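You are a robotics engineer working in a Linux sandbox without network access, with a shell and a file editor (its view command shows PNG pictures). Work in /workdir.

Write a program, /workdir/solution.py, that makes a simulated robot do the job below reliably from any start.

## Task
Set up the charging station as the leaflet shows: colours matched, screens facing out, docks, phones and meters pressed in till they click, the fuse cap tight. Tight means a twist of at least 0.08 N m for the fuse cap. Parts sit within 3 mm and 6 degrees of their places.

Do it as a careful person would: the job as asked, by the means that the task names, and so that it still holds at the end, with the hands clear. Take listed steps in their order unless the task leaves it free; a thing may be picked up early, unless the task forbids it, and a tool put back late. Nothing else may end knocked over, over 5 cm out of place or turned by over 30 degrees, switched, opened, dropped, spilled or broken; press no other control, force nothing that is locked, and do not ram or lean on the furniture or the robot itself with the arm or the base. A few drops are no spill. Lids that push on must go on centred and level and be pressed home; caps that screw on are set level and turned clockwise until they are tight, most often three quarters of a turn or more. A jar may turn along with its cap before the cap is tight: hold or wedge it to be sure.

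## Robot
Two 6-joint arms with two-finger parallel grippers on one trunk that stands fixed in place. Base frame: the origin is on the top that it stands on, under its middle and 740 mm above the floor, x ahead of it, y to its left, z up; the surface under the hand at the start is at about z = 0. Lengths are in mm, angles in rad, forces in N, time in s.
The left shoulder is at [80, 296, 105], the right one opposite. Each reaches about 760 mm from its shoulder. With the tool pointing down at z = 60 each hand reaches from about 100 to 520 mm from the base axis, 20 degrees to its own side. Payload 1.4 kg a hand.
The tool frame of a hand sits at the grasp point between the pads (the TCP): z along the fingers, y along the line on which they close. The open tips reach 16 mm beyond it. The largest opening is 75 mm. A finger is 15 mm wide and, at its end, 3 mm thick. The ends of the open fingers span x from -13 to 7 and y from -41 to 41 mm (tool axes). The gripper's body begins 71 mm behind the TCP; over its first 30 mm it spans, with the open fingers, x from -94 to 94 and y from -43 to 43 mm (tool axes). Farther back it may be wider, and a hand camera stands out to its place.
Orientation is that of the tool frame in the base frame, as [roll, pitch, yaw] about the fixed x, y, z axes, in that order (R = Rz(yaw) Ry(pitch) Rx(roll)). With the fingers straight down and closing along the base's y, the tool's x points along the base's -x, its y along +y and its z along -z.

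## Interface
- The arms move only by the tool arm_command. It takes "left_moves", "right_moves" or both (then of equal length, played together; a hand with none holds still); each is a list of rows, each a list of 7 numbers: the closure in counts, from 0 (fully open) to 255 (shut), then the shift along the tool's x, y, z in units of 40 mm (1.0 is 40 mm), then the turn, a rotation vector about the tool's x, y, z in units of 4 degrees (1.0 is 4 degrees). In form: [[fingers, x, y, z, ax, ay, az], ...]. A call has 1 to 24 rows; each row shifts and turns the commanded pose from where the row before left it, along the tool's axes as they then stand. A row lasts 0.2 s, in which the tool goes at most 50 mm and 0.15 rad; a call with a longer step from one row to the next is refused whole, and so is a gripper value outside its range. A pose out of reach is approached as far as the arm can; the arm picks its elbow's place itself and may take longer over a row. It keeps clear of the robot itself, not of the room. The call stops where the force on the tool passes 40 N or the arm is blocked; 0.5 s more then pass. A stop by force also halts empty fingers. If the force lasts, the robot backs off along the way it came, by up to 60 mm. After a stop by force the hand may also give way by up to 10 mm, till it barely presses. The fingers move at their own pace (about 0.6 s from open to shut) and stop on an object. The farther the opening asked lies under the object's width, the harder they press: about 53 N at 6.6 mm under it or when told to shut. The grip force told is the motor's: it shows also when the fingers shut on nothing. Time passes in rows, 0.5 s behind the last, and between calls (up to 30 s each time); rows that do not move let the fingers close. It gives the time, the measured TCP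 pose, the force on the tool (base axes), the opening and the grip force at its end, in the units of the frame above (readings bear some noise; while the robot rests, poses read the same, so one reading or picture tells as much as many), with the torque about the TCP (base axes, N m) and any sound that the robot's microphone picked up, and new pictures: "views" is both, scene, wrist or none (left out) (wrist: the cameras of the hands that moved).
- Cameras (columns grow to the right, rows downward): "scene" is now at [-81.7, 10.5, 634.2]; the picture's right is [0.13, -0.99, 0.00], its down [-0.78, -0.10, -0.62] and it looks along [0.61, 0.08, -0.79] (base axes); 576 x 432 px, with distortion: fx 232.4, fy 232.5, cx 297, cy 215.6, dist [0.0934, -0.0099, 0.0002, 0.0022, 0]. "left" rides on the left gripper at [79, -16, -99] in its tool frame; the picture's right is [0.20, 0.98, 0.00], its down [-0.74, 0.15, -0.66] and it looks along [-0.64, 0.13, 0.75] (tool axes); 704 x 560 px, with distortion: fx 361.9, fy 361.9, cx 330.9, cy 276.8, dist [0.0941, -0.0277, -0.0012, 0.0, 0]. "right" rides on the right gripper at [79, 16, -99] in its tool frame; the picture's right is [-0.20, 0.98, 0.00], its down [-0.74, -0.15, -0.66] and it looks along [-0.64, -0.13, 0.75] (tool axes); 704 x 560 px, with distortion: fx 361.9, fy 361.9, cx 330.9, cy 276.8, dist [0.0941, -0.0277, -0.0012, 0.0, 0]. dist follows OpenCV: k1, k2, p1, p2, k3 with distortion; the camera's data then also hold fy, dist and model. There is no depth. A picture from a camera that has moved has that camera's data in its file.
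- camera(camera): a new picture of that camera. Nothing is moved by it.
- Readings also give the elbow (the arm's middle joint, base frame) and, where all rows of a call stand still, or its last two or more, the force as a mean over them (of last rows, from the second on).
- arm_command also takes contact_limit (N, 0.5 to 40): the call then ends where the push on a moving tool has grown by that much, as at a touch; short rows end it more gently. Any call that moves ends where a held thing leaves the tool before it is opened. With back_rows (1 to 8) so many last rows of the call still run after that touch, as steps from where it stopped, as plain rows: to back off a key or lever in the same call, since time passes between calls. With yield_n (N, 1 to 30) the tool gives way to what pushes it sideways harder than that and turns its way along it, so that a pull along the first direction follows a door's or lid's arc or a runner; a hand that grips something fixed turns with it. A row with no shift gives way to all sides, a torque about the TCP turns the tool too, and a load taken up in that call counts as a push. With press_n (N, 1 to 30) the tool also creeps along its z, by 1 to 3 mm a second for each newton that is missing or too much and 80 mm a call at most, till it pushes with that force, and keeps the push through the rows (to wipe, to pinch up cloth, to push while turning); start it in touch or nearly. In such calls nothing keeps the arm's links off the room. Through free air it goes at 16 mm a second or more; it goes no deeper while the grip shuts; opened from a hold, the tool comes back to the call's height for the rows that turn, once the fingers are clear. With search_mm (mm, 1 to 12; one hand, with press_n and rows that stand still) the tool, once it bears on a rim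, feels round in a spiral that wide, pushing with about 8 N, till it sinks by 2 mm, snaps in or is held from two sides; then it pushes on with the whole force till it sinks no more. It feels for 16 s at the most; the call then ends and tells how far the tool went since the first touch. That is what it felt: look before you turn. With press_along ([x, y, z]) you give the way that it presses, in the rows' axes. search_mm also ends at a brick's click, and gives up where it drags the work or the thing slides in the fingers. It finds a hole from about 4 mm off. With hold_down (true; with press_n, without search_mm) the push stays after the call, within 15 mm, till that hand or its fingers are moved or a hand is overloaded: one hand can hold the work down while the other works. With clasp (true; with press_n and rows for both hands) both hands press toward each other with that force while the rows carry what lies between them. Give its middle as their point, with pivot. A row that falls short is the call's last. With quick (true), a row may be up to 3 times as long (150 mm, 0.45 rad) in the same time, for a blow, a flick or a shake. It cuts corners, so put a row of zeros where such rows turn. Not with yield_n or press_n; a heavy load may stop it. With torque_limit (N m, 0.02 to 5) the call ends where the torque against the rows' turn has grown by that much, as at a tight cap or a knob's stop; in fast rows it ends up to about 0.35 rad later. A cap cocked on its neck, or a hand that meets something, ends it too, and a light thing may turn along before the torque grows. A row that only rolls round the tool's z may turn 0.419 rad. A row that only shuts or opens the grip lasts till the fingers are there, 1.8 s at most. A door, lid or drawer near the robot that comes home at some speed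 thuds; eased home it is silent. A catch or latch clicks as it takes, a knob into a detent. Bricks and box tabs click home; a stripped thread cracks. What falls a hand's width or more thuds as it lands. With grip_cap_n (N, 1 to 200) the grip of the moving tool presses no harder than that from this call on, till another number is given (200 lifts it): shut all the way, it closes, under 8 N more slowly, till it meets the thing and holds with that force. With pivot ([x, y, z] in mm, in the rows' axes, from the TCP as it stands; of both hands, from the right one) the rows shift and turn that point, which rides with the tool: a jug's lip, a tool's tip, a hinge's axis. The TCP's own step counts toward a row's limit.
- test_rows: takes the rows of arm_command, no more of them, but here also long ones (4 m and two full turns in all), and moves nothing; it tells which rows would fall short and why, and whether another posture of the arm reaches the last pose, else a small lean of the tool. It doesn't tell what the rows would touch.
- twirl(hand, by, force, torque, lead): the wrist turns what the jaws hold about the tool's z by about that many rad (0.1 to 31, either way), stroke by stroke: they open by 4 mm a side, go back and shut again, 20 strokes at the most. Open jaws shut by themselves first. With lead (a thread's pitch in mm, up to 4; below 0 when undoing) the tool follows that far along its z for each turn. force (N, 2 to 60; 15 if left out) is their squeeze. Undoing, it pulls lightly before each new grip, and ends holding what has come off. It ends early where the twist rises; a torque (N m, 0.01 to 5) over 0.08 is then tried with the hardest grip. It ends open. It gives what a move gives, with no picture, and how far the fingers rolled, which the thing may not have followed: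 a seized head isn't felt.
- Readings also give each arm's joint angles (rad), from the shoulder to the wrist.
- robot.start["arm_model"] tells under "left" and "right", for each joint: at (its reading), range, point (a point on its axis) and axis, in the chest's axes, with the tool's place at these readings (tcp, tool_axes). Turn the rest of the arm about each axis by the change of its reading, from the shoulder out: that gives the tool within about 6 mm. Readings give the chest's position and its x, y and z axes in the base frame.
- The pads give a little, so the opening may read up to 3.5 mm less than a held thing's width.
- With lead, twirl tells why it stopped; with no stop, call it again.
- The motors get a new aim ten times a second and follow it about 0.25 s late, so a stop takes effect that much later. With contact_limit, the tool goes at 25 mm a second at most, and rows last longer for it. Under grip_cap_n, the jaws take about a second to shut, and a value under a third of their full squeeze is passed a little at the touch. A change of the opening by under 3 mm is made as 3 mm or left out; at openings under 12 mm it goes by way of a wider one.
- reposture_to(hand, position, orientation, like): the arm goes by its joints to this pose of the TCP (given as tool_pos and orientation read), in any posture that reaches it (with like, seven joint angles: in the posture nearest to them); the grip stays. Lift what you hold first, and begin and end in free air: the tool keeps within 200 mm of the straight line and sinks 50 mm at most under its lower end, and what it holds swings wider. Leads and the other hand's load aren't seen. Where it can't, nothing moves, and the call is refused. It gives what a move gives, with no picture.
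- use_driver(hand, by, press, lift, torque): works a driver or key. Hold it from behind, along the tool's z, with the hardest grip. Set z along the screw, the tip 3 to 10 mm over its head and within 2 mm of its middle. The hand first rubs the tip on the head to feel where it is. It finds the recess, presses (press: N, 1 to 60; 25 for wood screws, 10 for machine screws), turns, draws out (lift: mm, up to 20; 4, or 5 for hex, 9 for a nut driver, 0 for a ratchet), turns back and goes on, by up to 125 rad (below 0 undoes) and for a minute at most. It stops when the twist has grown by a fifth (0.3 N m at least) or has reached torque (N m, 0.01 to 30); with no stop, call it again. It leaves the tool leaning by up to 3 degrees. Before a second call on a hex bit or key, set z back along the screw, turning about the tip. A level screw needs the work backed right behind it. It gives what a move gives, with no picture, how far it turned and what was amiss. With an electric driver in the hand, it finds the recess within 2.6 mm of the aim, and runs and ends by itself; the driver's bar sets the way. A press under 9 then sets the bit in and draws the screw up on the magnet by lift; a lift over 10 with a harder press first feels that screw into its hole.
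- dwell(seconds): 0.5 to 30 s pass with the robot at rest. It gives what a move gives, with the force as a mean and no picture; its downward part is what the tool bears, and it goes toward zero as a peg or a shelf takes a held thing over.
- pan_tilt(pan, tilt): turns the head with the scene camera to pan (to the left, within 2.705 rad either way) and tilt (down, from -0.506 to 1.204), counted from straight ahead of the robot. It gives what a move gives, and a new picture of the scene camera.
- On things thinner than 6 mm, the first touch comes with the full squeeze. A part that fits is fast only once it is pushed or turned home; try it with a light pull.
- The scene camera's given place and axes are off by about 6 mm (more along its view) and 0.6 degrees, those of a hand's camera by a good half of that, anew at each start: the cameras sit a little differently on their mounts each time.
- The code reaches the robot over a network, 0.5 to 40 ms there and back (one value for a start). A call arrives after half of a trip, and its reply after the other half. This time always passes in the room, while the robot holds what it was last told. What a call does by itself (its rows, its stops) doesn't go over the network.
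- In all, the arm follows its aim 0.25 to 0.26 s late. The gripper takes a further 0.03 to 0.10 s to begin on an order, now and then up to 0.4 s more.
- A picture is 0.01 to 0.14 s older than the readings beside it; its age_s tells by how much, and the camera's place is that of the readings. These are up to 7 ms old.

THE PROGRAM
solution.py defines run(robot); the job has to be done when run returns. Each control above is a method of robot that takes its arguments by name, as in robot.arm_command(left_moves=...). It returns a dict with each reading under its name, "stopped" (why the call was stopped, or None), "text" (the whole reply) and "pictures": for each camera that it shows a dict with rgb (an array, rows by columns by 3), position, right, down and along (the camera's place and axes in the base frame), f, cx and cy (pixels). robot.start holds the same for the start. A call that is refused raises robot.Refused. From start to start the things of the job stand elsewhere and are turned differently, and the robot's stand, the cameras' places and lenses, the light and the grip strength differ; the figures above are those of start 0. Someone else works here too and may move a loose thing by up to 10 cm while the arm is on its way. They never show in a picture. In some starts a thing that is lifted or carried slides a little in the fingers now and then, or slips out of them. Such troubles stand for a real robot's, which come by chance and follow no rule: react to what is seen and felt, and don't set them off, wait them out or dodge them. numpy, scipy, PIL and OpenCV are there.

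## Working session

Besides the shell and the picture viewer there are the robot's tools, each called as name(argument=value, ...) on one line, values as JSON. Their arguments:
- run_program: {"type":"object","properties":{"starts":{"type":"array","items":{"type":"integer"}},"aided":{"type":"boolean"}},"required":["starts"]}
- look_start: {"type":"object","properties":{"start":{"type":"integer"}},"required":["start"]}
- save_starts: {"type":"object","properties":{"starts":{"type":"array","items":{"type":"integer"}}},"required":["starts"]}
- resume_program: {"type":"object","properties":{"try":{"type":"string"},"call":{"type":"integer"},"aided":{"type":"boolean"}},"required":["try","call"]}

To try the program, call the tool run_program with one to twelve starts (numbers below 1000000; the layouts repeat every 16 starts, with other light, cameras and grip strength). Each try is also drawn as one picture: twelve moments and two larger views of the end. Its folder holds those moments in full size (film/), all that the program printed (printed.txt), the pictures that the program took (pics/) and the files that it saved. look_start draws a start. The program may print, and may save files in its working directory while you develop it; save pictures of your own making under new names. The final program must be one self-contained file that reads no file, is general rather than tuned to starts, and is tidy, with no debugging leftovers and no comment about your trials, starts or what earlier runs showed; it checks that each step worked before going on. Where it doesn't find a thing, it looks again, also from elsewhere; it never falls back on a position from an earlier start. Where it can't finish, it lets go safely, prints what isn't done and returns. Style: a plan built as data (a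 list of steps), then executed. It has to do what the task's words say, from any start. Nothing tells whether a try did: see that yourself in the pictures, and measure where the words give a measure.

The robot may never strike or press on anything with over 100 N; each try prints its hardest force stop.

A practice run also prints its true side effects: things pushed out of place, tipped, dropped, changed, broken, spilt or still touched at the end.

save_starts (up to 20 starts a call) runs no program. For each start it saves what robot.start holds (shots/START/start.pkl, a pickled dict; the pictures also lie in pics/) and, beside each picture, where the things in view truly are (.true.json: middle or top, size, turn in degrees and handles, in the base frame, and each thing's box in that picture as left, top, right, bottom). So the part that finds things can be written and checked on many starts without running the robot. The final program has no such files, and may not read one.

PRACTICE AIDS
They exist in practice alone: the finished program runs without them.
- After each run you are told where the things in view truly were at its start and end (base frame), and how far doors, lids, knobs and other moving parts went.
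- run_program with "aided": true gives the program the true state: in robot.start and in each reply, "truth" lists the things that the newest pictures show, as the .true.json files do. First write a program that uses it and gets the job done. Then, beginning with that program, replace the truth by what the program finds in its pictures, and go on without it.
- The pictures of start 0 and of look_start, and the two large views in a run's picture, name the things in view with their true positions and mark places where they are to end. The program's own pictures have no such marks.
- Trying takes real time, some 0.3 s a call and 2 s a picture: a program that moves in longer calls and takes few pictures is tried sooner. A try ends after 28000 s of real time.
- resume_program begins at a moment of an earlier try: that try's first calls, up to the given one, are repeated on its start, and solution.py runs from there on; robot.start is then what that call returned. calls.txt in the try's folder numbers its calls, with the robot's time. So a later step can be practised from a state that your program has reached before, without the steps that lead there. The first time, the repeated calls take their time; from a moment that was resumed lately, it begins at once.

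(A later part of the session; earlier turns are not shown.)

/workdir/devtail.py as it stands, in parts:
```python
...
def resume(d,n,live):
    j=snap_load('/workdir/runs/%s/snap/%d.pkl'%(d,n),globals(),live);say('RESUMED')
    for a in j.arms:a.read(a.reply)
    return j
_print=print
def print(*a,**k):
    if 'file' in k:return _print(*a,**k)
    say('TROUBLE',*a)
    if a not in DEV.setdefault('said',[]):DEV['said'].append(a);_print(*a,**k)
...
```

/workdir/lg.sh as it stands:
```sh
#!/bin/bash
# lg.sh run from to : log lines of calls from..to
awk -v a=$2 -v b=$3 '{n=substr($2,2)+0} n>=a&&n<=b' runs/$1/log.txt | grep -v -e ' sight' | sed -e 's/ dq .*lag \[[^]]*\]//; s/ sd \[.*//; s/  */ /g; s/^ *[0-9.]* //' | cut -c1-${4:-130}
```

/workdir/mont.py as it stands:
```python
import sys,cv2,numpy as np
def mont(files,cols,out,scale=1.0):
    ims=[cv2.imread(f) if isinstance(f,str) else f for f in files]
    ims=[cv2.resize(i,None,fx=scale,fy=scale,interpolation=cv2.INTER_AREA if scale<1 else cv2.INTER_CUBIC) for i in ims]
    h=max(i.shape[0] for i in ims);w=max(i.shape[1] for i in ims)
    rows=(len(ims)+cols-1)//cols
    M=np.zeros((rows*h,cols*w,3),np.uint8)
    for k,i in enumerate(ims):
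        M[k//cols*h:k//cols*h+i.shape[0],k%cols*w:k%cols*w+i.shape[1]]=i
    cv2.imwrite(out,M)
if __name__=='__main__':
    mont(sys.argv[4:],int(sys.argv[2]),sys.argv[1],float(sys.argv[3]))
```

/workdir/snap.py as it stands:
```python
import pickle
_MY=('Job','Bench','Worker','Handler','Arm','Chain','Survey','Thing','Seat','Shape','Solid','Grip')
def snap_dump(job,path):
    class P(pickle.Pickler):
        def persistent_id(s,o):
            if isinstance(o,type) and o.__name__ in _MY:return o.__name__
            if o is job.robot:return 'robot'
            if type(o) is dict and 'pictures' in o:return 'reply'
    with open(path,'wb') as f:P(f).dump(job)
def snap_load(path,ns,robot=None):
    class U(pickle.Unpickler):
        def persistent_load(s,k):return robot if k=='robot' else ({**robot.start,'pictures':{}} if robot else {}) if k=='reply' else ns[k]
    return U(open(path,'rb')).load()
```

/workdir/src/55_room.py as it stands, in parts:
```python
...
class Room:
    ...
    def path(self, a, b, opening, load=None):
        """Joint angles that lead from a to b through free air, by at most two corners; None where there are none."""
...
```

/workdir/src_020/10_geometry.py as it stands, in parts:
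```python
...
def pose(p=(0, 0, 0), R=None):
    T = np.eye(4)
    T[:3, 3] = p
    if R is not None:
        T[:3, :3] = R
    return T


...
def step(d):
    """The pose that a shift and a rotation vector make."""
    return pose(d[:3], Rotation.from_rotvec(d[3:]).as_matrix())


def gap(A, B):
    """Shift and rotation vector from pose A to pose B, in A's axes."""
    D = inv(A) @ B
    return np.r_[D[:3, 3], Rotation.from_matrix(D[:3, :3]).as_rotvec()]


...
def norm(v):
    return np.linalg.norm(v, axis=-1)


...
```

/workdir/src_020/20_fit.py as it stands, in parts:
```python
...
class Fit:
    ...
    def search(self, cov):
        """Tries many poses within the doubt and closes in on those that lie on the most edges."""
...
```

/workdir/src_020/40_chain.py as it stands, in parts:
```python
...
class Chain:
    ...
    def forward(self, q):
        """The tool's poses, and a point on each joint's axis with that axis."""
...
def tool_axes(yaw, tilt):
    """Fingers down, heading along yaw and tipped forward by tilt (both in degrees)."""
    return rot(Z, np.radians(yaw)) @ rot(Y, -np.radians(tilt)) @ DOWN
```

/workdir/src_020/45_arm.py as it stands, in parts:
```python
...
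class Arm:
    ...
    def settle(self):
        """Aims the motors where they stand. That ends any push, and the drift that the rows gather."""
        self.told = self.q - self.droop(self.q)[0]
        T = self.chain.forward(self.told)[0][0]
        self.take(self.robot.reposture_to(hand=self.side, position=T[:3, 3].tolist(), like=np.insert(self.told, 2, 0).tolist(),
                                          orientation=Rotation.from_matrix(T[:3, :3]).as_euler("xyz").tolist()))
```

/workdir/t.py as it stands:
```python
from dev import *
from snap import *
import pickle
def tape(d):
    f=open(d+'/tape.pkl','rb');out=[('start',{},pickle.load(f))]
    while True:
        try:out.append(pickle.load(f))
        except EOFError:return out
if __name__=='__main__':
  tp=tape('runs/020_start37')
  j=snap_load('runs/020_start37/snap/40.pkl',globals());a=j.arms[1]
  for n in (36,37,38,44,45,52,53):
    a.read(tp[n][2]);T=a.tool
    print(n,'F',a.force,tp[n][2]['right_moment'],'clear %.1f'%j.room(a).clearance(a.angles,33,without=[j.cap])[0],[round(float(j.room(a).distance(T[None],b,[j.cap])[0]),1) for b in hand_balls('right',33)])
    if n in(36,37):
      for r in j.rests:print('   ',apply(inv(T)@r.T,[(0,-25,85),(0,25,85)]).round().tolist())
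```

```bash
cd /workdir; sort -k2 -n /tmp/mem.log | tail -1; for s in 34:350 44:282 46:324; do d=${s%:*}; n=${s#*:}; echo "== $d"; ./lg.sh 022_start$d $((n-9)) $n 150 | grep -v "fit station\|sight\|rack\|fit meter" | tail -16; done
```

```text
07:34:29 1438 1.09
== 34
#341 move l 1.0 err [-0.58 -0.26 0.99] 
#341 fit blue dock ok 158 0.96 [ 0.91 -0.3 -0.08 -0.7 -0.11 -0.02]
#342 move l 0.3 err [-0.95 -2.17 1.82] 
#342 fit blue dock NO 159 0.13 [ 2.28 0.62 2.32 -1.63 0.46 0.54]
#343 move l 0.2 err [ 0.32 -1.57 0.07] 
#344 move l 0.2 err [ 0.5 -0.42 0. ] 
#345 fingers 0 27.2 49.5
#346 move l 0.15 err [ 0.19 1.79 -1.04] 
#346 held True 123 0.74 [-2.89 0.53 0.73 -0.76 -0.01 0.21]
#347 move l 0.3 err [ 0.09 0.71 -0.17] 
#349 TEXT arm_command stopped in row 17 (left hand): the held thing left the tool; the commanded pose is now the measured one ['stopped in row 17 (lef
#349 TROUBLE the blue dock: the blue dock slipped out of the hand
#350 fingers 39.2 39.1 0.0
#350 LOST blue dock [278.13 282.23 26.61]
== 44
#275 move l 1.0 err [-0.87 0.35 -0.26] 
#275 fit yellow dock ok 139 0.89 [ 1.85 -0.2 0.58 0.29 0.64 0.22]
#276 move l 0.3 err [-0.65 0.17 -0.03] 
#276 fit yellow dock ok 145 0.88 [0.73 0.06 0.39 0.17 0.93 0.05]
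#277 move l 0.2 err [-0.08 1.27 -0. ] 
#278 fingers 0 39.2 55.3
#279 move l 0.15 err [ 0.7 -0.76 0.42] 
#279 held True 129 0.76 [ 0.36 0.55 0.65 0.51 -0.33 -0.77]
#281 TEXT arm_command stopped in row 7 (left hand): the held thing left the tool; the commanded pose is now the measured one ['stopped in row 7 (left 
#281 TROUBLE the yellow dock: the yellow dock slipped out of the hand
#282 fingers 51.2 50.8 0.0
#282 LOST yellow dock [346.15 114.34 64.89]
== 46
#316 move l 1.0 err [0.11 0.18 0.61] 
#316 fit yellow dock ok 149 0.85 [ 3.06 1.45 0.01 -0.87 -2.1 1.61]
#317 move l 0.3 err [ 0.63 -0.87 0.41] 
#317 fit yellow dock ok 158 0.76 [ 0.37 -0.27 0.02 -0.48 0.24 -0.43]
#318 move l 0.2 err [ 1.33 -0.25 0.36] 
#319 fingers 0 26.8 56.8
#320 move l 0.15 err [0.05 0.19 0.56] 
#320 held True 123 0.81 [-2.75 -0.63 0.22 -0.41 0.39 -0.23]
#321 move l 0.3 err [-0.05 -0.37 -0.58] 
#323 TEXT arm_command stopped in row 15 (left hand): the held thing left the tool; the commanded pose is now the measured one ['stopped in row 15 (lef
#323 TROUBLE the yellow dock: the yellow dock slipped out of the hand
#324 fingers 38.8 39.1 0.0
#324 LOST yellow dock [282.71 355.04 62.64]
```

```bash
cd /workdir && cat > sl.py <<'E'
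import sys,re,glob,numpy as np
for d in sorted(glob.glob('runs/%s_*'%sys.argv[1])):
    out=[];step='';last='';first=False
    for l in open(d+'/log.txt'):
        if 'STEP' in l:step=l.split('STEP ')[1].strip()
        m=re.search(r'move \w ([\d.]+)|(lower|wiggle|press|fingers)',l)
        if m:last=m[1] or m[2]
        m=re.search(r'#(\d+)\s+held (\w+) (\d+) ([\d.]+) \[(.*?)\]',l)
        if m:
            e=np.array(m[5].split(),float)
            if last=='0.7' and (m[2]=='False' or np.linalg.norm(e[:3])>2.2 or np.linalg.norm(e[3:])>3):out.append('%s#%s %s %s'%(step.replace('the ','').replace("bay's ","")[:12],m[1],m[4] if m[2]=='False' else '',e.round().astype(int).tolist()))
    print(d[5:],'|'.join(out)[:600].replace(', ',','))
E
python sl.py 022; python sl.py 020; python sm.py 022 | cut -c1-700
```

```text
022_start33 
022_start34 blue phone#414  [4,-1,1,-1,-3,-1]
022_start35 yellow phone#604  [-1,0,-6,0,0,0]
022_start36 red back res#161  [-4,-1,0,0,3,-1]
022_start38 
022_start39 blue dock#421  [0,-1,0,-1,-3,1]
022_start40 blue phone#490  [2,-1,-6,-1,-1,0]
022_start42 
022_start43 
022_start44 fuse cap#42  [6,0,-9,4,-16,1]
022_start45 
022_start46 blue phone#490  [0,1,-5,0,0,0]
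020_start32 red back res#135  [0,-1,-3,-1,1,0]
020_start37 yellow back #139  [-3,0,0,0,2,1]
020_start41 red back res#153  [3,0,0,0,-2,-1]|blue dock#334 0.62 [0,0,0,0,-1,0]
start33 1235s fu13:r20Lwh fuca30:r16LwhWhLh tifuca59:5s5sss rere154:r48Lw yere177:r36L grre197:r28Lw blre218:r28Lw redo239:l32LwS14 yedo271:l32LS22 grdo297:l36+r36L|r36LS14 bldo338:r32LwhS26 grph370:l40LwLwLwLwS6 reph414:l28LwS10 blph439:l60LwLwLwLwhLwLwLwL!530 its seat; trying again!hLhwhLhwhWhLhwhWhLhwLhwhWhLhwWLwLhwh!604 go into its seat!!607 got into its seat!!607 got into its seat!!607 got into its seat! yeph607:l28LwWS0 reme630:r40LwS22 yeme657:r36LwS10 grme677:r32LwS22 blme707:r32LwS22 clriha738:!740 calls 740 cpu 87!
start34 1018s fu13:r20LwWh fuca32:r16Lhwh tifuca59:5sssss rere130:r28+l28L|l28L yere176:r48L grre198:r32L blre218:r28Lw redo238:r24+l32L|l32!260 where it had been!|l32!264 where it had been!|l32!268 where it had been!|l32!272 where it had been! yedo272:l32LS14 grdo297:r32LwS26 bldo327:l44!335 where it had been!|l44!339 where it had been!|l32+l36<the held thing left the tool; >!349 out of the hand!|l36LS22 grph381:l28LwS14 reph406:!406 not in its place!!406 not in its place!!406 not in its place!!406 not in its place! blph406:l32LS10 yeph425:l28LwS6 reme446:l28LwWS26 yeme473:r40LwS18 grme500:r36LwS14 blme523:l24+r36L|r36LwLwLwLwS22 clriha597:!599 calls 599 cpu 76!
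start35 1260s fu13:r20Lwh fuca31:r16Lh tifuca54:5sssss fegrdo127:!168 dock was not found!!212 dock was not found!!256 dock was not found!!300 dock was not found! rere300:r28+l32LwW|l32L yere349:r52Lw grre372:r36Lw blre398:r32L redo417:r28+l32L|l32LwS18 yedo464:l32+l32L|l32LwS18 grdo507:!507 got into its seat!!507 got into its seat!!507 got into its seat!!507 got into its seat! bldo507:l32+r32L|r32LwS18 grph552:!552 not in its place!!552 not in its place!!552 not in its place!!552 not in its place! reph552:l24LS10 blph573:l36LwS10 yeph595:l28LwS10 reme616:l32LS10 yeme639:l36LwS14 grme661:r36LwS22 blme688:r36LwS18 clriha714:!716 calls 716 cpu 95!
start36 983s fu13:r20Lwh fuca30:r20LhwhWhLh tifuca65:5s5s rere147:l52L yere174:l44L grre195:r48L blre217:r36Lw redo237:l36!243 red dock has moved!|l36LS22 yedo268:l44+l32L|l32LS14 grdo307:l28+l32!313 stopped on its way!|l28+l32!319 missed the green dock!|l16+l32!321 stopped on its way!|l16+l32!323 stopped on its way! bldo323:r32+l32L|l32LS18 grph370:!370 not in its place!!370 not in its place!!370 not in its place!!370 not in its place! reph370:l28LwS10 blph391:l32LwS10 yeph413:l28LS10 reme436:l32LwLwLwLS18 yeme479:l36LwS10 grme500:l36LwLwS10 blme531:r36LwLwS14 clriha564:!566 calls 566 cpu 86!
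start38 995s fu13:r20Lwh fuca31:r20Lhwh tifuca55:5sssss rere127:r28+l36L|l36L yere168:r52Lw grre192:r36Lw blre217:r32Lw redo238:l32LS18 yedo269:r32+l32!279 where it had been!|l20+l32L|l32LS30 grdo319:l32+r36L|r36LwS14 bldo360:l32+r36L|r36LwS14 grph407:l32LS10 reph429:l28LS10 blph448:l36LwS10 yeph470:l28LS10 reme492:l36LwS14 yeme514:l36LS14 grme535:l36LwS14 blme558:r36LwS14 clriha585:!587 calls 587 cpu 78!
start39 1158s fu13:l24Lwh fuca32:l20Lhwh tifuca54:5s5s rere134:r40+l28Lw|l28L yere180:r44+l28Lw|l28Lw grre227:r44+l28Lw|l28Lw blre272:r44L redo298:l24+l32L|l32LS14 yedo337:l32LS22 grdo363:l32+l32!367 green dock has moved!|l36+l32L|l32LwS18 bldo407:r20+l36L|l36LS18 grph452:l28LS10 reph472:l28LS14 blph492:l28LwS10 yeph513:l28LS10 reme533:l32LwLwLwLS26 yeme578:l36LwLwS22 grme613:l32LwS10 blme634:l36LwLwWS22 clriha670:!672 calls 672 cpu 83!
start40 1221s airiha7:!19 not find the station!!29 not find the station!!39 not find the station!!49 not find the station! fu49:r20!53 where it had been!|r20L fuca70:r24Lh tifuca99:5s5s rere177:r28+l28L|l28L yere221:r48Lw grre244:r32Lw blre264:r28Lw redo286:r32+l36L|l36LS18 yedo327:l32LS26 grdo354:l28+l36L|l36LS22 bldo395:l32+r36L|r36LwS14 grph437:l28LwS14 reph460:l24LS10 blph481:l32LS10 yeph501:l32LS10 reme521:l32LwLwS14 yeme549:r40LwLwS14 grme584:r36LwS14 blme609:r32LwS14 clriha633:!635 calls 635 cpu 224!
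start42 703s fu13:r20L fuca30:r16LhwhWhLhwh tifuca62:5sssss rere133:r48L yere154:r36L grre173:r32Lw blre196:r32L redo217:l32LS18 yedo244:r24+l32L|l32LwS14 grdo285:r28+r32L|r32LwhS22 bldo328:l32+r32L|r32LwS22 grph373:l40!381 missed the green phone!|l52!388 missed the green phone!|l36!395 missed the green phone!|l64!400 ^^^^^^^^^^^^^^^^^!!400 calls 400 cpu 57!
start43 1054s fu13:r20Lw fuca31:r20LhwhLhwh tifuca62:5s5ss rere149:r28+l36Lw|l36L yere193:r52Lw grre216:r36L blre236:r32Lw redo258:r20+l36L|l36LS22 yedo300:l32+l32L|l32LwS18 grdo340:l32LwS18 bldo366:l32LwS14 grph393:l32LwS6 reph415:l28LwS10 blph438:l40LwS6 yeph460:l32LwS10 reme480:l36LwS14 yeme502:l36LwS22 grme530:r36LwLwLwLS14 blme575:r32LwS14 clriha600:!602 calls 602 cpu 80!
start44 1029s fu13:r20Lwh fuca31:r20Lh tifuca54:5s5s feredo133:r20+l28L rere154:l60!154 back rest is blocked!|l60!154 back rest is blocked!|l60!154 back rest is blocked!|l60!154 back rest is blocked! yere154:r52Lw grre173:r40Lw blre197:r32Lw redo223:l28LwWS18 yedo255:l24+l36L|l36<the held thing left the tool; >!281 out of the hand!|l32+l36!293 where it had been!|l32+l36!297 where it had been!|l32+l36!301 where it had been! grdo301:l48!305 green dock has moved!|l32LwS22 bldo331:r36LwS26 grph366:l28LwS6 reph388:l24LS10 blph412:l36LwS0 yeph432:!432 not in its place!!432 not in its place!!432 not in its place!!432 not in its place! reme432:l32LwLwLwLwS14 yeme478:l32LwLwWS26 grme512:l36LwLwLwLwS1
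start45 1208s fu13:r20LwWh fuca31:r16Lh tifuca55:5s5ss rere142:r48Lw yere163:r36Lw grre183:r28Lw blre204:r28L redo223:l36LwS18 yedo251:l32+l36L|l36LS14 grdo287:r36LwS22 bldo321:r32LwS14 grph346:l40LLwLwLwS10 reph385:l28LwS14 blph408:l60LwLwLwLwLwLwLwLw!490 its seat; trying again!LwWLwWLwWLwLwLwWLwWL!549 go into its seat!!552 got into its seat!!552 got into its seat!!552 got into its seat! yeph552:l32hLwLwS10 reme578:l36LwLwS14 yeme608:r36LLwS10 grme643:r36LwLwS14 blme674:r32LwS18 clriha700:!702 calls 702 cpu 87!
start46 1041s fu13:l24L fuca31:l20LhwhLhwhLh tifuca69:5s5s rere141:r44+l28Lw|l28L yere190:r44+l28Lw|l28L grre234:r60Lw blre262:r44Lw redo284:l32LwS22 yedo312:l24+l32<the held thing left the tool; >!323 out of the hand!!373 dock was not found!!373 got into its seat!!373 got into its seat! grdo373:l32+l36L|l36LS18 bldo414:l36hLwS14 grph440:l28LwS10 reph463:l28LS10 blph482:l32LwS0 yeph502:!502 not in its place!!502 not in its place!!502 not in its place!!502 not in its place! reme502:l32LwLwS14 yeme535:l32LS22 grme557:l32LwS14 blme582:l36LwWS0 clriha605:!607 calls 607 cpu 75!
```

```bash
cd /workdir && ./lg.sh 022_start33 439 530 130 | grep  "miss\|ROUTE\|lower\|fit blue dock" | head -48; python -c "
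from mont import mont
mont(['runs/022_start33/dbg/%s'%n for n in sorted(__import__('os').listdir('runs/022_start33/dbg')) if 447<=int(n[:4])<=458][:4],2,'v/a.png',.8)"
```

```text
#439 ROUTE blue phone [466.74 259.47 7.25] -1 [('left', 't60 z102 w58', array([ 453.4 , -119.36]))]
#447 miss [-17.94 1.85 23.2 -0.28 0.39 -0.26] depth 6.4 F [-2.8 4.3 -3.1]
#450 miss [-3.11 1.64 11.94 0.54 0.56 -0.09] depth 6.4 F [ 2.1 -5.2 0.1]
#457 lower [-1.98 0.94 1.57] F [-1.5 -1. 3.4]
#457 miss [-1.98 0.93 7.97 0.77 0.49 0.21] depth 6.4 F [-1.5 -1. 3.4]
#458 miss [-1.78 -7.31 7.91 -1.01 0.81 0.11] depth 6.4 F [-0.7 1.7 -1. ]
#461 miss [-2.84 -1.26 11.38 0.09 0.55 -0.36] depth 6.4 F [ 0.6 -5.1 0.8]
#468 lower [-3.13 -1.67 1.66] F [-2.4 0.1 2.4]
#468 miss [-2.91 -1.7 8.05 0.44 0.28 -0.13] depth 6.4 F [-2.4 0.1 2.4]
#469 miss [-6.01 0.46 3.22 1.02 1.04 -0.59] depth 6.4 F [-0.3 -3.1 3.8]
#472 miss [-3.3 -0.29 12.95 0.06 0.4 -0.28] depth 6.4 F [ 1.4 -5.3 0.1]
#479 lower [-4.57 0.11 1.23] F [-1.9 0.6 2.8]
#479 miss [-2.71 0.19 7.63 0.48 0.28 -0. ] depth 6.4 F [-1.9 0.6 2.8]
#480 miss [-5.81 0.55 3.1 0.8 1.32 -0.3 ] depth 6.4 F [-1.8 4.3 -3.8]
#483 miss [-2.73 -0.31 13.34 -0.03 0.59 -0.26] depth 6.4 F [ 1.9 -5.2 0.8]
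#490 lower [-1.35 -0.11 1.49] F [-2.3 3.5 0.2]
#490 miss [-3.3 -0.19 7.85 0.35 1.13 -0.39] depth 6.4 F [-2.3 3.5 0.2]
#491 miss [-1.96 -7.97 7.89 -1.43 1.05 -0.52] depth 6.4 F [ 1.6 -2.3 2.3]
#494 miss [-2.88 -1.71 14.5 -0.09 0.4 -0.26] depth 6.4 F [ 1. -4.4 1.2]
#501 lower [-2.66 -2.13 1.29] F [-2.3 2.9 0.7]
#501 miss [-2.15 -0.85 7.71 0.59 0.28 0.15] depth 6.4 F [-2.3 2.9 0.7]
#502 miss [-4.37 -4.73 7.61 -0.22 0.95 -0.03] depth 6.4 F [-1.5 3.2 -0.9]
#505 miss [-2.77 -1.8 11.54 -0.13 0.32 -0.13] depth 6.4 F [ 2. -5.5 -0.6]
#512 lower [-2.61 -0.54 1.63] F [-1.3 0.2 3.3]
#512 miss [-2.93 -1.71 7.99 0.12 0.6 -0.08] depth 6.4 F [-1.3 0.2 3.3]
#513 miss [-2.04 -7.34 7.68 -1.08 0.78 -0.27] depth 6.4 F [-1.1 2.5 -0.2]
#516 miss [-2.26 -0.85 13.11 0.09 0.18 -0.52] depth 6.4 F [-1.1 0.5 1.3]
#523 lower [-4.55 -0.09 1.2 ] F [-3. 5.5 0.2]
#523 miss [-1.69 -0.09 7.59 0.61 0.29 -0.15] depth 6.4 F [-3. 5.5 0.2]
#524 miss [-1.39 -6.23 7.79 -0.73 0.78 -0.63] depth 6.4 F [-0.4 -0.5 0.3]
#527 miss [-1.42 -0.96 8.15 0.18 0.16 -0.12] depth 6.4 F [-1. 2.1 -0.8]
#528 miss [-1.11 -1.66 14.97 -0.46 -0.3 -0.05] depth 6.4 F [ 0.2 -0.9 -2.3]
#530 lower [-0.94 0.56 -2.95] F [-1.2 3. -0.1]
#530 miss [-4.47 0.57 3.37 0.8 1.16 -0.47] depth 6.4 F [-1.2 3. -0.1]
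```

View /workdir/v/a.png

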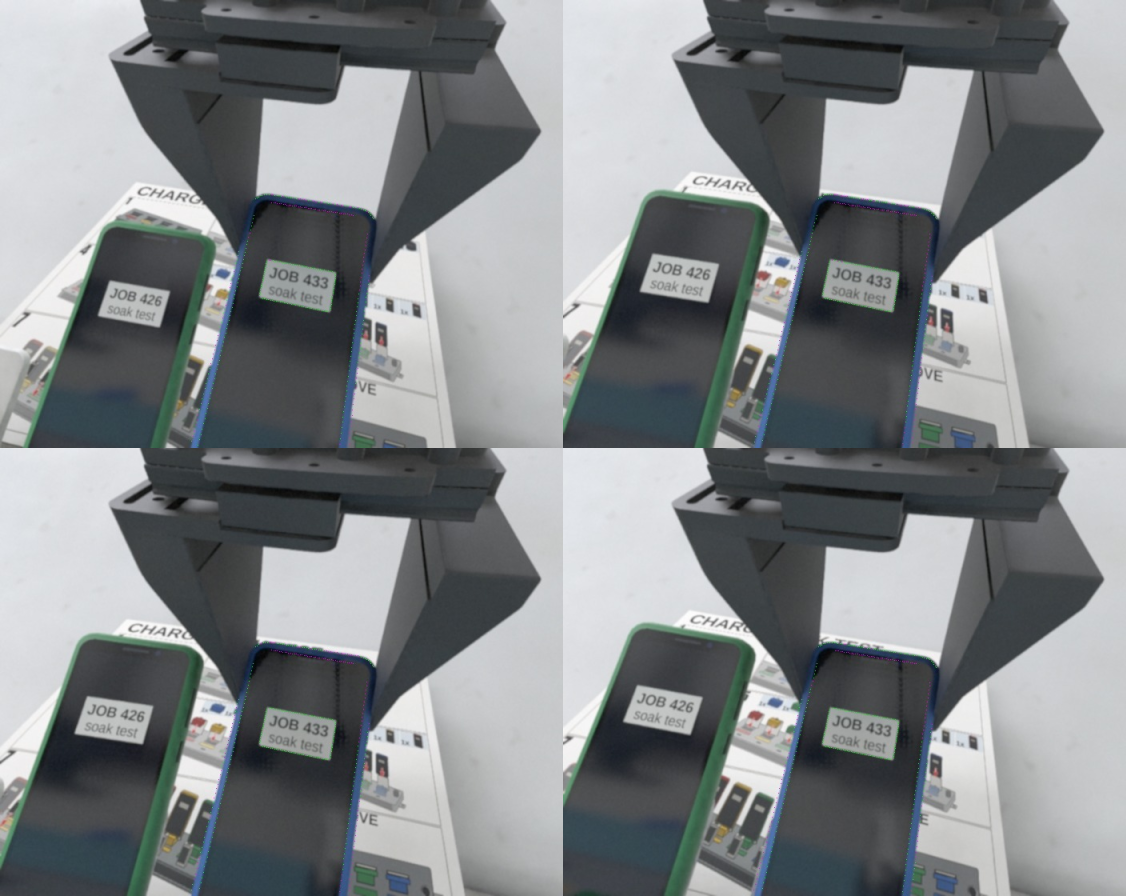

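```bash
cd /workdir && ./lg.sh 022_start33 530 560 130 | grep  "held\|miss\|ROUTE\|fit " | head -14; echo == 34; ./lg.sh 022_start34 254 268 130 | grep -v "sight\|fit station"; echo == 35;  ./lg.sh 022_start35 127 150 130 | grep -v "move" | head -30; python -c "
from mont import mont
import os
def pick(d,ns):
    fs=sorted(os.listdir('runs/022_start%d/dbg'%d));return ['runs/022_start%d/dbg/'%d+min(fs,key=lambda f:abs(int(f[:4])-n)) for n in ns]
mont(pick(33,[533])+pick(34,[258,260])+pick(35,[3,131,135]),3,'v/a.png',.7)"
```

```text
#530 held True 389 0.70 [-0.78 -0.11 -0.08 -0.05 0.65 -0.56]
#530 miss [-4.47 0.57 3.37 0.8 1.16 -0.47] depth 6.4 F [-1.2 3. -0.1]
#533 held True 390 0.65 [ 0.19 0.02 -0.06 0.04 -0.09 -0. ]
#533 miss [ 0.91 0.12 39.58 0.04 0.03 -0.1 ] depth 24 F [ 1.5 -0.1 -0.1]
#536 held False 390 0.64 [-0.65 -0.01 -0.07 0.05 0.55 -0.62]
#536 miss [ 0.47 -0.05 31.82 -0.08 0.01 0.12] depth 24 F [ 0.1 -0.8 1.2]
#541 held False 389 0.62 [-0.77 0.01 -0.07 0.08 0.67 -0.86]
#541 miss [-0.07 -0.24 23.42 -0.03 1.07 0.07] depth 24 F [-3.9 0. 1.3]
#542 held False 390 0.61 [ 0.64 0.12 0.01 0.1 -0.36 0.25]
#542 miss [-4.2 4.17 17.15 0.57 2.19 0.68] depth 24 F [2.4 0.3 0.2]
#545 held False 389 0.64 [-0.47 0.01 -0.07 0.12 0.54 -1.13]
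#545 miss [ 2.26 0.73 31.29 0.1 -0.44 0.27] depth 24 F [-0.1 0. 0.4]
#549 held False 390 0.61 [-0.83 -0.04 -0.08 0.05 0.72 -0.76]
#549 miss [-0.06 0.3 23.53 0.12 0.82 0.13] depth 24 F [-4.2 1.8 1.1]
== 34
#254 move r 0.25 err [-0.14 -0.22 -0.55] 
#254 fit red dock ok 118 0.84 [-1.34 -1.67 0.64 -0.1 0.3 0.38]
#254 ROUTE red dock [246.14 -24.2 1.52] 0 [('left', 't32 z25 w40', array([385.77, 215.03]))]
#256 move r 1.0 err [ 1.3 -0.84 0.41] 
#258 move l 1.0 err [ 0.08 -0.28 -0.27] 
#260 move l 1.0 err [ 0.51 0.03 -0.21] 
#260 fit red dock ok 113 0.93 [-0.29 0.79 -0.04 0.11 -0.02 0.06]
#260 TROUBLE the red dock: the red dock was not where it had been
#260 ROUTE red dock [245.82 -23.59 1.54] 0 [('left', 't32 z25 w40', array([385.55, 215.29]))]
#262 move l 1.0 err [0.29 0.3 0.32] 
#264 move l 1.0 err [-0.28 -0.14 0.84] 
#264 fit red dock ok 109 0.93 [ 0.08 0.32 -0.31 -0.04 -0.08 -0.16]
#264 TROUBLE the red dock: the red dock was not where it had been
#264 ROUTE red dock [245.82 -23.48 1.51] 0 [('left', 't32 z25 w40', array([385.62, 215.25]))]
#266 move l 1.0 err [-0.68 -0.63 -0.53] 
#268 move l 1.0 err [-0.24 0.79 0.09] 
#268 fit red dock ok 111 0.93 [-0.01 0.22 -0.12 0.17 0.26 0.15]
#268 TROUBLE the red dock: the red dock was not where it had been
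#268 ROUTE red dock [245.8 -23.39 1.51] 0 [('left', 't32 z25 w40', array([385.63, 215.28]))]
== 35
#127 fit station ok 309 0.89 [-0.18 0.37 0.43 0.13 -0.08 0.06]
#127 STROKE (np.float64(14.811247987344524), True) [0.0, -0.03, -0.03]
#127 STEP fetching the red dock
#127 STEP fetching the yellow dock
#127 STEP fetching the green dock
#132 fit station ok 157 1.00 [-2.86 1.45 -6.03 0.32 0.94 0.09]
#134 fit station ok 530 1.00 [-2.32 -1.23 -0.08 -0.26 -0.41 0.05]
#137 fit station ok 404 0.88 [ 0.3 0.05 -0.5 0.01 0.03 0.03]
#139 fit station ok 431 1.00 [-0.33 0.7 -1.03 -0.03 -0.09 -0.17]
#141 fit station ok 554 1.00 [ 0.85 -1.79 -0.16 -0.31 -0.31 -0.18]
#147 fit station ok 404 0.88 [ 0.68 0.16 0.2 0.01 -0.09 0.01]
#149 fit station ok 384 1.00 [-0.99 0.42 -0.58 0.04 0.11 -0. ]
```

View /workdir/v/a.png

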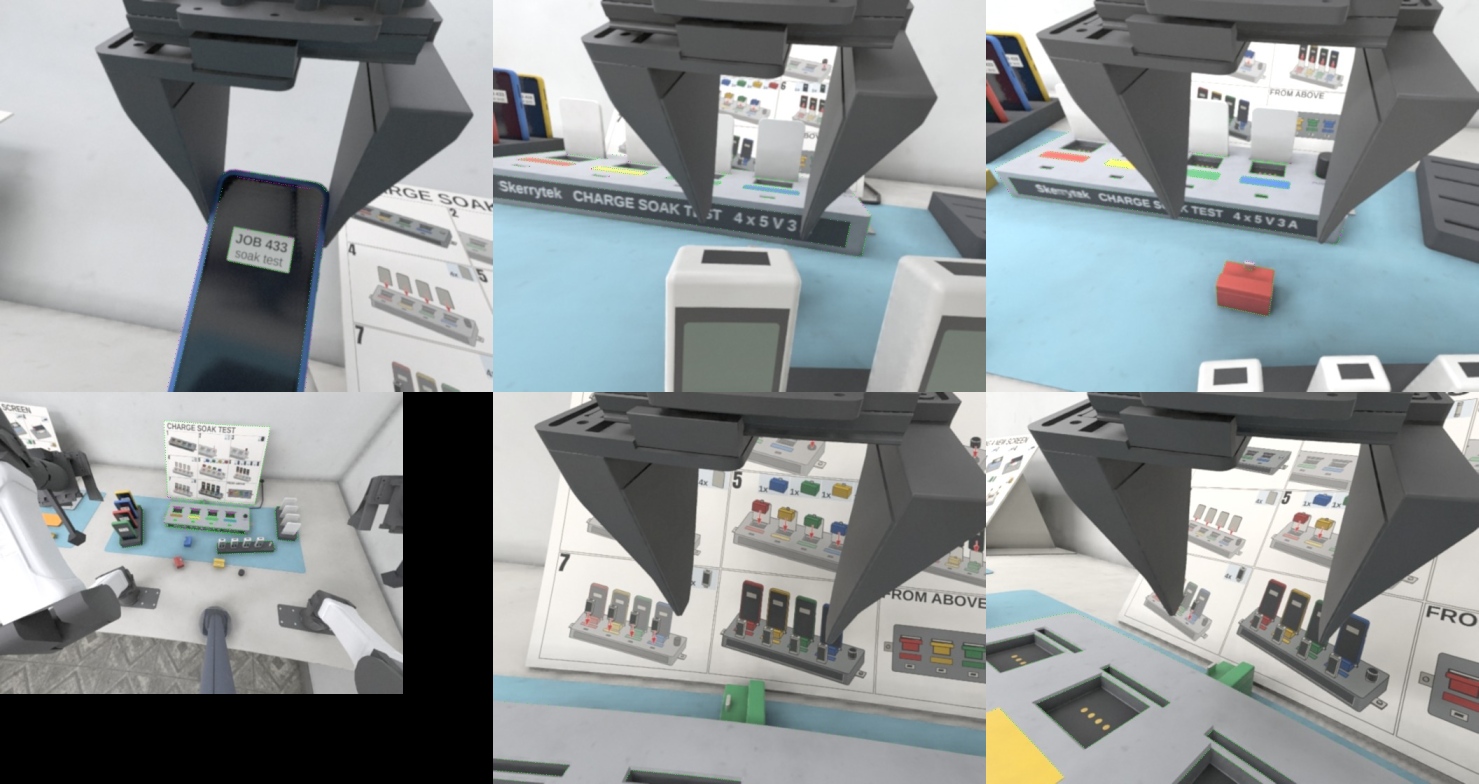

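```bash
cd /workdir && cat > pk.py <<'E'
import sys,os
from mont import mont
fs=[]
for a in sys.argv[3:]:
    d,ns=a.split(':');d='runs/%s/dbg/'%(d if '_' in d else sorted(x for x in os.listdir('runs') if x.endswith('_start'+d))[-1]);al=sorted(os.listdir(d))
    fs+=[d+min(al,key=lambda f:abs(int(f[:4])-int(n))) for n in ns.split(',')]
print([f[-8:-4] for f in fs]);mont(fs,int(sys.argv[1]),'v/a.png',float(sys.argv[2]))
E
echo == 36; ./lg.sh 022_start36 307 323 230 | grep -v "sight\|fit station"; echo == 40; ./lg.sh 022_start40 0 19 130 | grep -v move | head -24; echo == 42; ./lg.sh 022_start42 373 400 130 | grep -v "fit station" | head -26; python pk.py 3 .7 40:3,11,13 42:377,379,386
```

```text
== 36
#307 move l 0.25 err [ 0.3 -0.06 0.52] 
#307 fit yellow dock ok 86 0.83 [ 0.41 -0.01 0.24 -0.22 -0.15 0.07]
#307 STEP the green dock
#309 move l 1.0 err [29.06 1.41 13.36] out of reach
#311 move l 1.0 err [-1.27 0.25 0.38] 
#311 fit green dock ok 114 0.96 [ 1.01 -0.89 -1.42 0.07 -0.64 11.58]
#311 ROUTE green dock [172.29 356.25 0.47] -168 [('left', 't28 z25 w28', array([344.89, 469.89])), ('left', 't32 z25 w40', array([454.95, 95.16]))]
#313 move l 1.0 err [ 5.89 2.75 20.73] out of reach
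#313 TROUBLE the green dock: the arm was stopped on its way
#313 ROUTE green dock [172.29 356.25 0.47] -168 [('left', 't28 z25 w28', array([344.89, 469.89])), ('left', 't32 z25 w40', array([454.95, 95.16]))]
#315 move l 1.0 err [1.96 0.53 1.36] 
#315 fit green dock ok 160 0.81 [ 1.13 -2. -1.05 -0.78 -1.16 0.79]
#316 move l 0.3 err [ 3.89 -1.2 22.55] out of reach
#316 fit green dock ok 155 0.83 [-0.07 -0.33 -0.47 -0.57 -0.23 0.04]
#317 move l 0.2 err [ 3.91 -1.06 26.16] out of reach
#319 fingers 39 39.0 0.1
#319 TROUBLE the green dock: the fingers missed the green dock
#319 ROUTE green dock [172.57 357.53 0.1 ] -168 [('left', 't16 z25 w28', array([344.97, 469.78])), ('left', 't32 z25 w40', array([455.02, 95.05]))]
#321 move l 1.0 err [-0.3 -1.39 8.17] out of reach
#321 TROUBLE the green dock: the arm was stopped on its way
#321 ROUTE green dock [172.57 357.53 0.1 ] -168 [('left', 't16 z25 w28', array([344.97, 469.78])), ('left', 't32 z25 w40', array([455.02, 95.05]))]
#323 move l 1.0 err [-27.57 -13.65 49.24] out of reach
#323 TROUBLE the green dock: the arm was stopped on its way
#323 STEP the blue dock
== 40
#3 fit station ok 481 0.91 [ 0.02 -0. -0.03 0.01 -0. 0.01]
#3 fit leaflet ok 184 0.99 [ 0.38 0.07 -0.3 0.01 -0.1 -0.01]
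#3 fit station ok 480 0.90 [-0.08 -0.03 0.1 0.02 -0.03 0.02]
#3 fit phone rack ok 35 1.00 [-0.05 -0.02 -0.01 -0.02 0.07 0.01]
#3 fit rest rack ok 34 1.00 [-0.04 0.01 -0.01 0. 0.08 -0.02]
#3 fit meter rack ok 50 1.00 [ 0.03 -0.03 -0.1 0.04 -0.01 0.01]
#3 STEP aiming the left hand
#5 fit station ok 856 0.99 [ 0. 0. -0. -0. 0. -0.]
#7 fit station ok 987 0.99 [-0.82 0.4 -1.33 0.24 0.1 0.2 ]
#7 fit rest rack NO 30 0.73 [ 1.05 0.14 -0.88 1.03 0.08 0.24]
#7 STEP aiming the right hand
#11 fit station NO 896 0.11 [-4.72 22.88 8.18 4.78 -0.82 -1.63]
#11 fit station NO 842 0.49 [ 1.87 -2.35 -2.24 -0.32 0.23 -0.22]
#11 fit station NO 901 0.21 [ 0.64 -0.17 -0.67 -0.05 0.02 -0.02]
#11 fit rest rack NO 34 0.44 [ 21.79 -16.3 21.84 -5.72 0.8 6.52]
#13 fit station NO 924 0.13 [24.58 25.22 19.15 5.13 -1.46 -1.72]
#13 fit station NO 907 0.15 [ 0.41 0.11 -0.07 -0.08 -0.15 0. ]
#13 fit station NO 847 0.74 [ 0.09 0.14 -0.13 -0.04 0.16 -0.04]
#15 fit station NO 855 0.14 [ 34.38 -6.93 17.39 3.59 -1.87 -10.76]
#15 fit station NO 683 0.23 [ 0.08 0.07 -0.14 0.02 0.04 0.02]
#17 fit station NO 693 0.23 [ 33.37 -12.29 -9.06 -2.41 -7.84 3.21]
#19 fit station NO 785 0.11 [14.33 3.01 18.38 1.95 -1.64 -1.78]
#19 TROUBLE aiming the right hand: the right hand did not find the station
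== 42
#373 move r 0.25 err [0.59 1.22 0.56] 
#373 fit blue dock ok 85 0.82 [ 0.22 0.08 0.27 0.17 0.42 -0.27]
#373 STEP the green phone
#373 ROUTE green phone [289.3 300.5 8.55] -8 [('left', 't40 z88 w58', array([457.78, -47.02]))]
#375 move r 1.0 err [ 1.45 -0.82 -1.03] 
#377 move l 1.0 err [ 1.35 -0.03 -0.76] 
#377 fit phone rack ok 27 1.00 [ 0.01 -0.57 0.22 0.04 -0.2 -0.52]
#377 fit red phone ok 95 0.74 [ 0.22 -0.91 0.38 -0.64 0.24 0.68]
#377 fit yellow phone ok 56 1.00 [ 1.09 0.28 1.45 0.3 -1.31 0.17]
#377 fit blue phone ok 66 0.65 [ 0.2 -1.16 0.13 -0.55 1.22 0.87]
#377 fit green phone ok 296 0.93 [-0.25 0.65 0.31 0.33 -4.52 -0.03]
#378 move l 0.3 err [ 1.87 0.2 10.71] out of reach
#378 fit green phone ok 410 0.93 [-0.52 -0.26 -0.11 -0.11 1.08 -0.06]
#379 move l 0.2 err [ 1.31 0.53 15.87] out of reach
#381 fingers 69 69.1 0.1
#381 TROUBLE the green phone: the fingers missed the green phone
#381 ROUTE green phone [288.63 300.67 8.83] -8 [('left', 't52 z74 w58', array([457.7 , -47.04]))]
#382 move l 0.3 err [ 0.3 0.01 -0.33] 
#384 move l 1.0 err [ 0.26 -0.13 0.93] 
#384 fit red phone ok 82 0.71 [-1.06 -0.02 -1.5 -0.43 0.22 -0.13]
#384 fit yellow phone ok 29 1.00 [-0.23 0.87 -0.41 0.13 -0.01 0.06]
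#384 fit blue phone NO 59 0.59 [ 0.67 0.18 -0.19 -0.03 -1.29 0.24]
#384 fit green phone ok 208 0.87 [-0.11 0.75 0.33 0.03 -0.35 -0.14]
#385 move l 0.3 err [ 0.61 -0.12 59.64] out of reach
#385 fit green phone ok 345 0.92 [-0.61 -0.08 0.39 0.01 0.46 0.04]
#386 move l 0.2 err [ 1.61 -0.22 65.71] out of reach
['0003', '0011', '0013', '0377', '0378', '0385']
```

View /workdir/v/a.png

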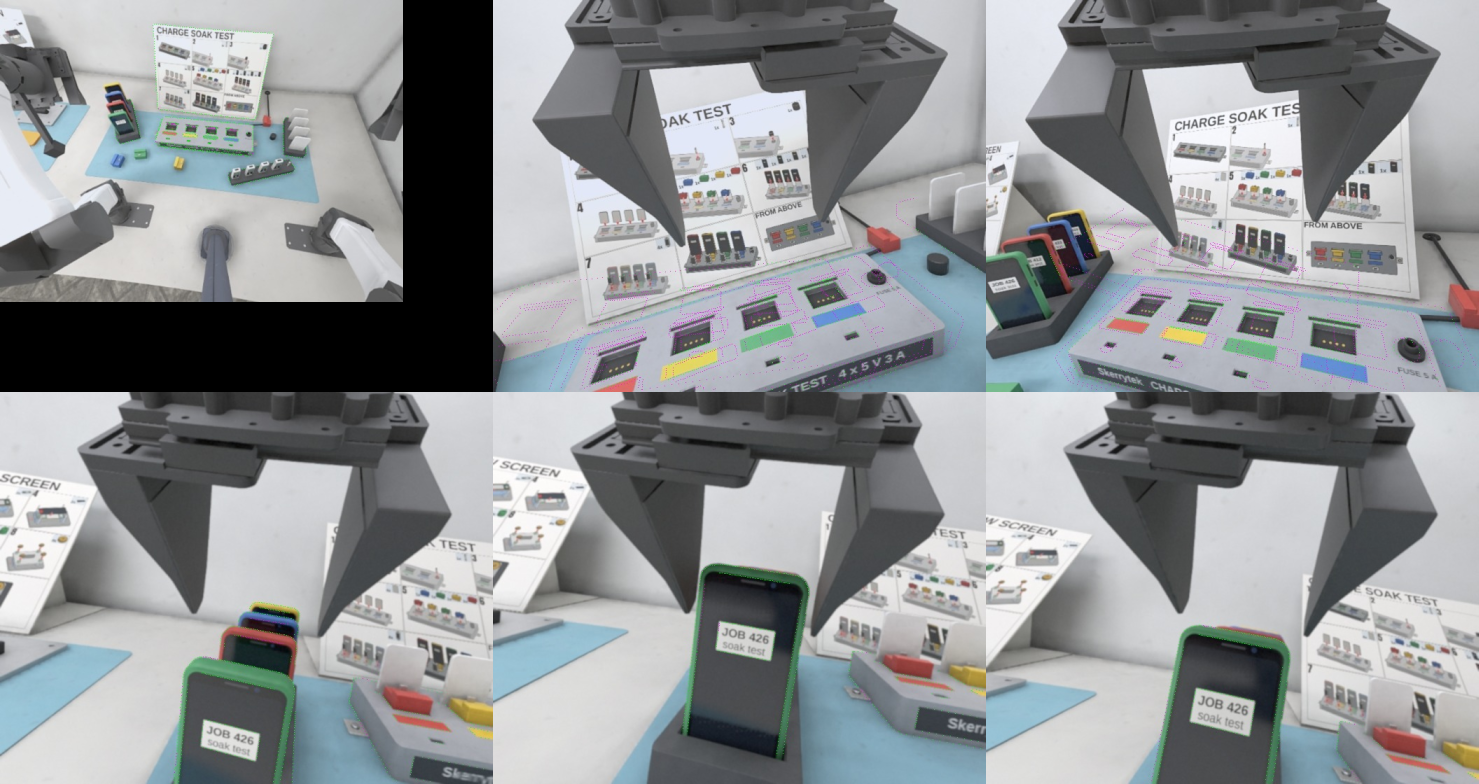

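```bash
cd /workdir && grep -h "TEXT" runs/022_start36/log.txt runs/022_start42/log.txt | grep -v "snap" | cut -c1-330 | sed -n '1p;4p;8p;11p'; grep -c "out of reach" runs/02[02]*/log.txt | tr '\n' ' '
```

```text
 269.5 #128    TEXT arm_command stopped in row 19 (right hand): the torque grew by the amount asked; the commanded pose is now the measured one ['stopped in row 19 (right hand): the torque grew by the amount asked; the commanded pose is now the measured one']
 260.6 #125    TEXT arm_command stopped in row 23 (right hand): the torque grew by the amount asked; the commanded pose is now the measured one ['stopped in row 23 (right hand): the torque grew by the amount asked; the commanded pose is now the measured one']
runs/020_start32/log.txt:0 runs/020_start37/log.txt:0 runs/020_start41/log.txt:0 runs/022_start33/log.txt:0 runs/022_start34/log.txt:0 runs/022_start35/log.txt:0 runs/022_start36/log.txt:6 runs/022_start38/log.txt:0 runs/022_start39/log.txt:0 runs/022_start40/log.txt:0 runs/022_start42/log.txt:8 runs/022_start43/log.txt:0 runs/022_start44/log.txt:0 runs/022_start45/log.txt:0 runs/022_start46/log.txt:0 
```

```bash
cd /workdir && cat > exp.py <<'E'
def experiment(robot,n):
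    j=resume('022_start42',373,robot);a=j.arms[0]
    def rows(a,Ts):
        P=[a.chain.forward(a.told)[0][0],*Ts]
        return [[0,*(gap(A,B)/np.repeat([40,np.radians(4)],3)).tolist()] for A,B in zip(P,P[1:])]
    a.settle()
    Ts=[pose((289,300,z),tool_axes(-8,40)) for z in (200,150,130,120,110,100,90)]
    r=robot.test_rows(left_moves=rows(a,Ts));_print({k:v for k,v in r.items() if k!='pictures'})
    Ts=[pose((x,300,100),tool_axes(-8,40)) for x in (400,350,320,300,280,260)]
    r=robot.test_rows(left_moves=rows(a,Ts));_print(r['text'])
E
python - <<'E'
import sys;sys.path.insert(0,'/workdir')
import os;os.chdir('/workdir')
from t import tape
tp=tape('runs/022_start42')
for n in (378,385):print([l for l in tp[n][2]['text'].splitlines() if 'reach' in l])
E
```

```text
["left hand out of reach, approached as far as the arm can: row 7 (row 7: the arm would meet the robot's body; short by 7.0 mm and 0.0 rad)"]
["left hand out of reach, approached as far as the arm can: row 4 (row 4: the arm would meet the robot's body; short by 10.0 mm and 0.017 rad)"]
```

resume_program(try="022_start42", call=373, aided=true)

```text
start 42: the program ran to its end; ended at 666 s after 3 calls; force stops 0; side effects: none; picture: runs/023_start42/film.png
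truly, at the start (base frame, mm): back rest middle [459.0, -368.0, 51.0], turned -58.0 degrees; back rest middle [496.0, -345.0, 51.0], turned -58.0 degrees; back rest middle [534.0, -321.0, 51.0], turned -58.0 degrees; back rest middle [571.0, -298.0, 51.0], turned -58.0 degrees; fuse middle [341.0, -269.0, 24.0], turned -63.0 degrees; red dock middle [264.0, 41.0, 15.0], turned -91.0 degrees; red phone middle [332.0, 294.0, 70.0], turned -98.0 degrees; plug-in meter middle [255.0, -98.0, 41.0], turned -63.0 degrees; yellow dock middle [324.0, 40.0, 15.0], turned -9.0 degrees; yellow phone middle [436.0, 280.0, 70.0], turned -98.0 degrees; plug-in meter middle [276.0, -141.0, 41.0], turned -63.0 degrees; green dock middle [216.0, -357.0, 15.0], turned -101.0 degrees; green phone middle [276.0, 302.0, 70.0], turned -98.0 degrees; plug-in meter middle [298.0, -184.0, 41.0], turned -63.0 degrees; blue dock middle [281.0, 175.0, 15.0], turned -120.0 degrees; blue phone middle [384.0, 287.0, 70.0], turned -98.0 degrees
truly, at the end (base frame, mm): back rest middle [460.0, 110.0, 59.0], turned -90.0 degrees; back rest middle [460.0, 32.0, 59.0], turned -90.0 degrees; back rest middle [460.0, -46.0, 59.0], turned -90.0 degrees; back rest middle [460.0, -124.0, 59.0], turned -90.0 degrees; red dock middle [440.0, 110.0, 41.0], turned -90.0 degrees; red phone middle [332.0, 294.0, 70.0], turned -98.0 degrees; plug-in meter middle [255.0, -98.0, 41.0], turned -63.0 degrees; yellow dock middle [440.0, 32.0, 41.0], turned -90.0 degrees; yellow phone middle [436.0, 280.0, 70.0], turned -98.0 degrees; plug-in meter middle [276.0, -141.0, 41.0], turned -63.0 degrees; green dock middle [440.0, -46.0, 41.0], turned -90.0 degrees; green phone middle [276.0, 302.0, 70.0], turned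 -98.0 degrees; plug-in meter middle [298.0, -184.0, 41.0], turned -63.0 degrees; blue dock middle [440.0, -124.0, 41.0], turned -90.0 degrees; blue phone middle [384.0, 287.0, 70.0], turned -98.0 degrees; plug-in meter middle [320.0, -226.0, 41.0], turned -63.0 degrees
is in reach': '', 'truth': [{'name': 'back rest', 'centre': [460.0, 110.0, 59.0], 'size': [50.0, 4.0, 85.0], 'yaw': -90.0, 'tilt': 0, 'foot_top_z': [16.0, 101.0]}, {'name': 'back rest', 'centre': [460.0, 32.0, 59.0], 'size': [50.0, 4.0, 85.0], 'yaw': -90.0, 'tilt': 0, 'foot_top_z': [16.0, 101.0]}, {'name': 'back rest', 'centre': [460.0, -46.0, 59.0], 'size': [50.0, 4.0, 85.0], 'yaw': -90.0, 'tilt': 0, 'foot_top_z': [16.0, 101.0]}, {'name': 'back rest', 'centre': [460.0, -124.0, 59.0], 'size': [50.0, 4.0, 85.0], 'yaw': -90.0, 'tilt': 0, 'foot_top_z': [16.0, 101.0]}, {'name': 'red dock', 'centre': [440.0, 110.0, 41.0], 'size': [40.0, 28.0, 26.0], 'yaw': -90.0, 'tilt': 0, 'foot_top_z': [28.0, 55.0]}, {'name': 'red phone', 'centre': [332.0, 294.0, 70.0], 'size': [58.0, 10.0, 124.0], 'yaw': -98.0, 'tilt': 0, 'foot_top_z': [8.0, 132.0]}, {'name': 'plug-in meter', 'centre': [255.0, -98.0, 41.0], 'size': [24.0, 12.0, 62.0], 'yaw': -63.0, 'tilt': 0, 'foot_top_z': [10.0, 72.0]}, {'name': 'yellow dock', 'centre': [440.0, 32.0, 41.0], 'size': [40.0, 28.0, 26.0], 'yaw': -90.0, 'tilt': 0, 'foot_top_z': [28.0, 55.0]}, {'name': 'yellow phone', 'centre': [436.0, 280.0, 70.0], 'size': [58.0, 10.0, 124.0], 'yaw': -98.0, 'tilt': 0, 'foot_top_z': [8.0, 132.0]}, {'name': 'plug-in meter', 'centre': [276.0, -141.0, 41.0], 'size': [24.0, 12.0, 62.0], 'yaw': -63.0, 'tilt': 0, 'foot_top_z': [10.0, 72.0]}, {'name': 'green dock', 'centre': [440.0, -46.0, 41.0], 'size': [40.0, 28.0, 26.0], 'yaw': -90.0, 'tilt': 0, 'foot_top_z': [28.0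, 55.0]}, {'name': 'green phone', 'centre': [276.0, 302.0, 70.0], 'size': [58.0, 10.0, 124.0], 'yaw': -98.0, 'tilt': 5, 'foot_top_z': [8.0, 132.0]}, {'name': 'plug-in meter', 'centre': [298.0, -184.0, 41.0], 'size': [24.0, 12.0, 62.0], 'yaw': -63.0, 'tilt': 0, 'foot_top_z': [10.0, 72.0]}, {'name': 'blue dock', 'centre': [440.0, -124.0, 41.0], 'size': [40.0, 28.0, 26.0], 'yaw': -90.0, 'tilt': 0, 'foot_top_z': [28.0, 55.0]}, {'name': 'blue phone', 'centre': [384.0, 287.0, 70.0], 'size': [58.0, 10.0, 124.0], 'yaw': -98.0, 'tilt': 0, 'foot_top_z': [8.0, 132.0]}, {'name': 'plug-in meter', 'centre': [320.0, -226.0, 41.0], 'size': [24.0, 12.0, 62.0], 'yaw': -63.0, 'tilt': 0, 'foot_top_z': [10.0, 72.0]}]}
left hand would fall short: row 6 (row 6: the arm would meet the robot's body; short by 16.0 mm and 0.0 rad; no clear posture reaches the last pose from here; it does with the tool turned by [-0.122, 0.209, -0.122] rad about the base axes)
clock 666 calls 3 cpu 0
```

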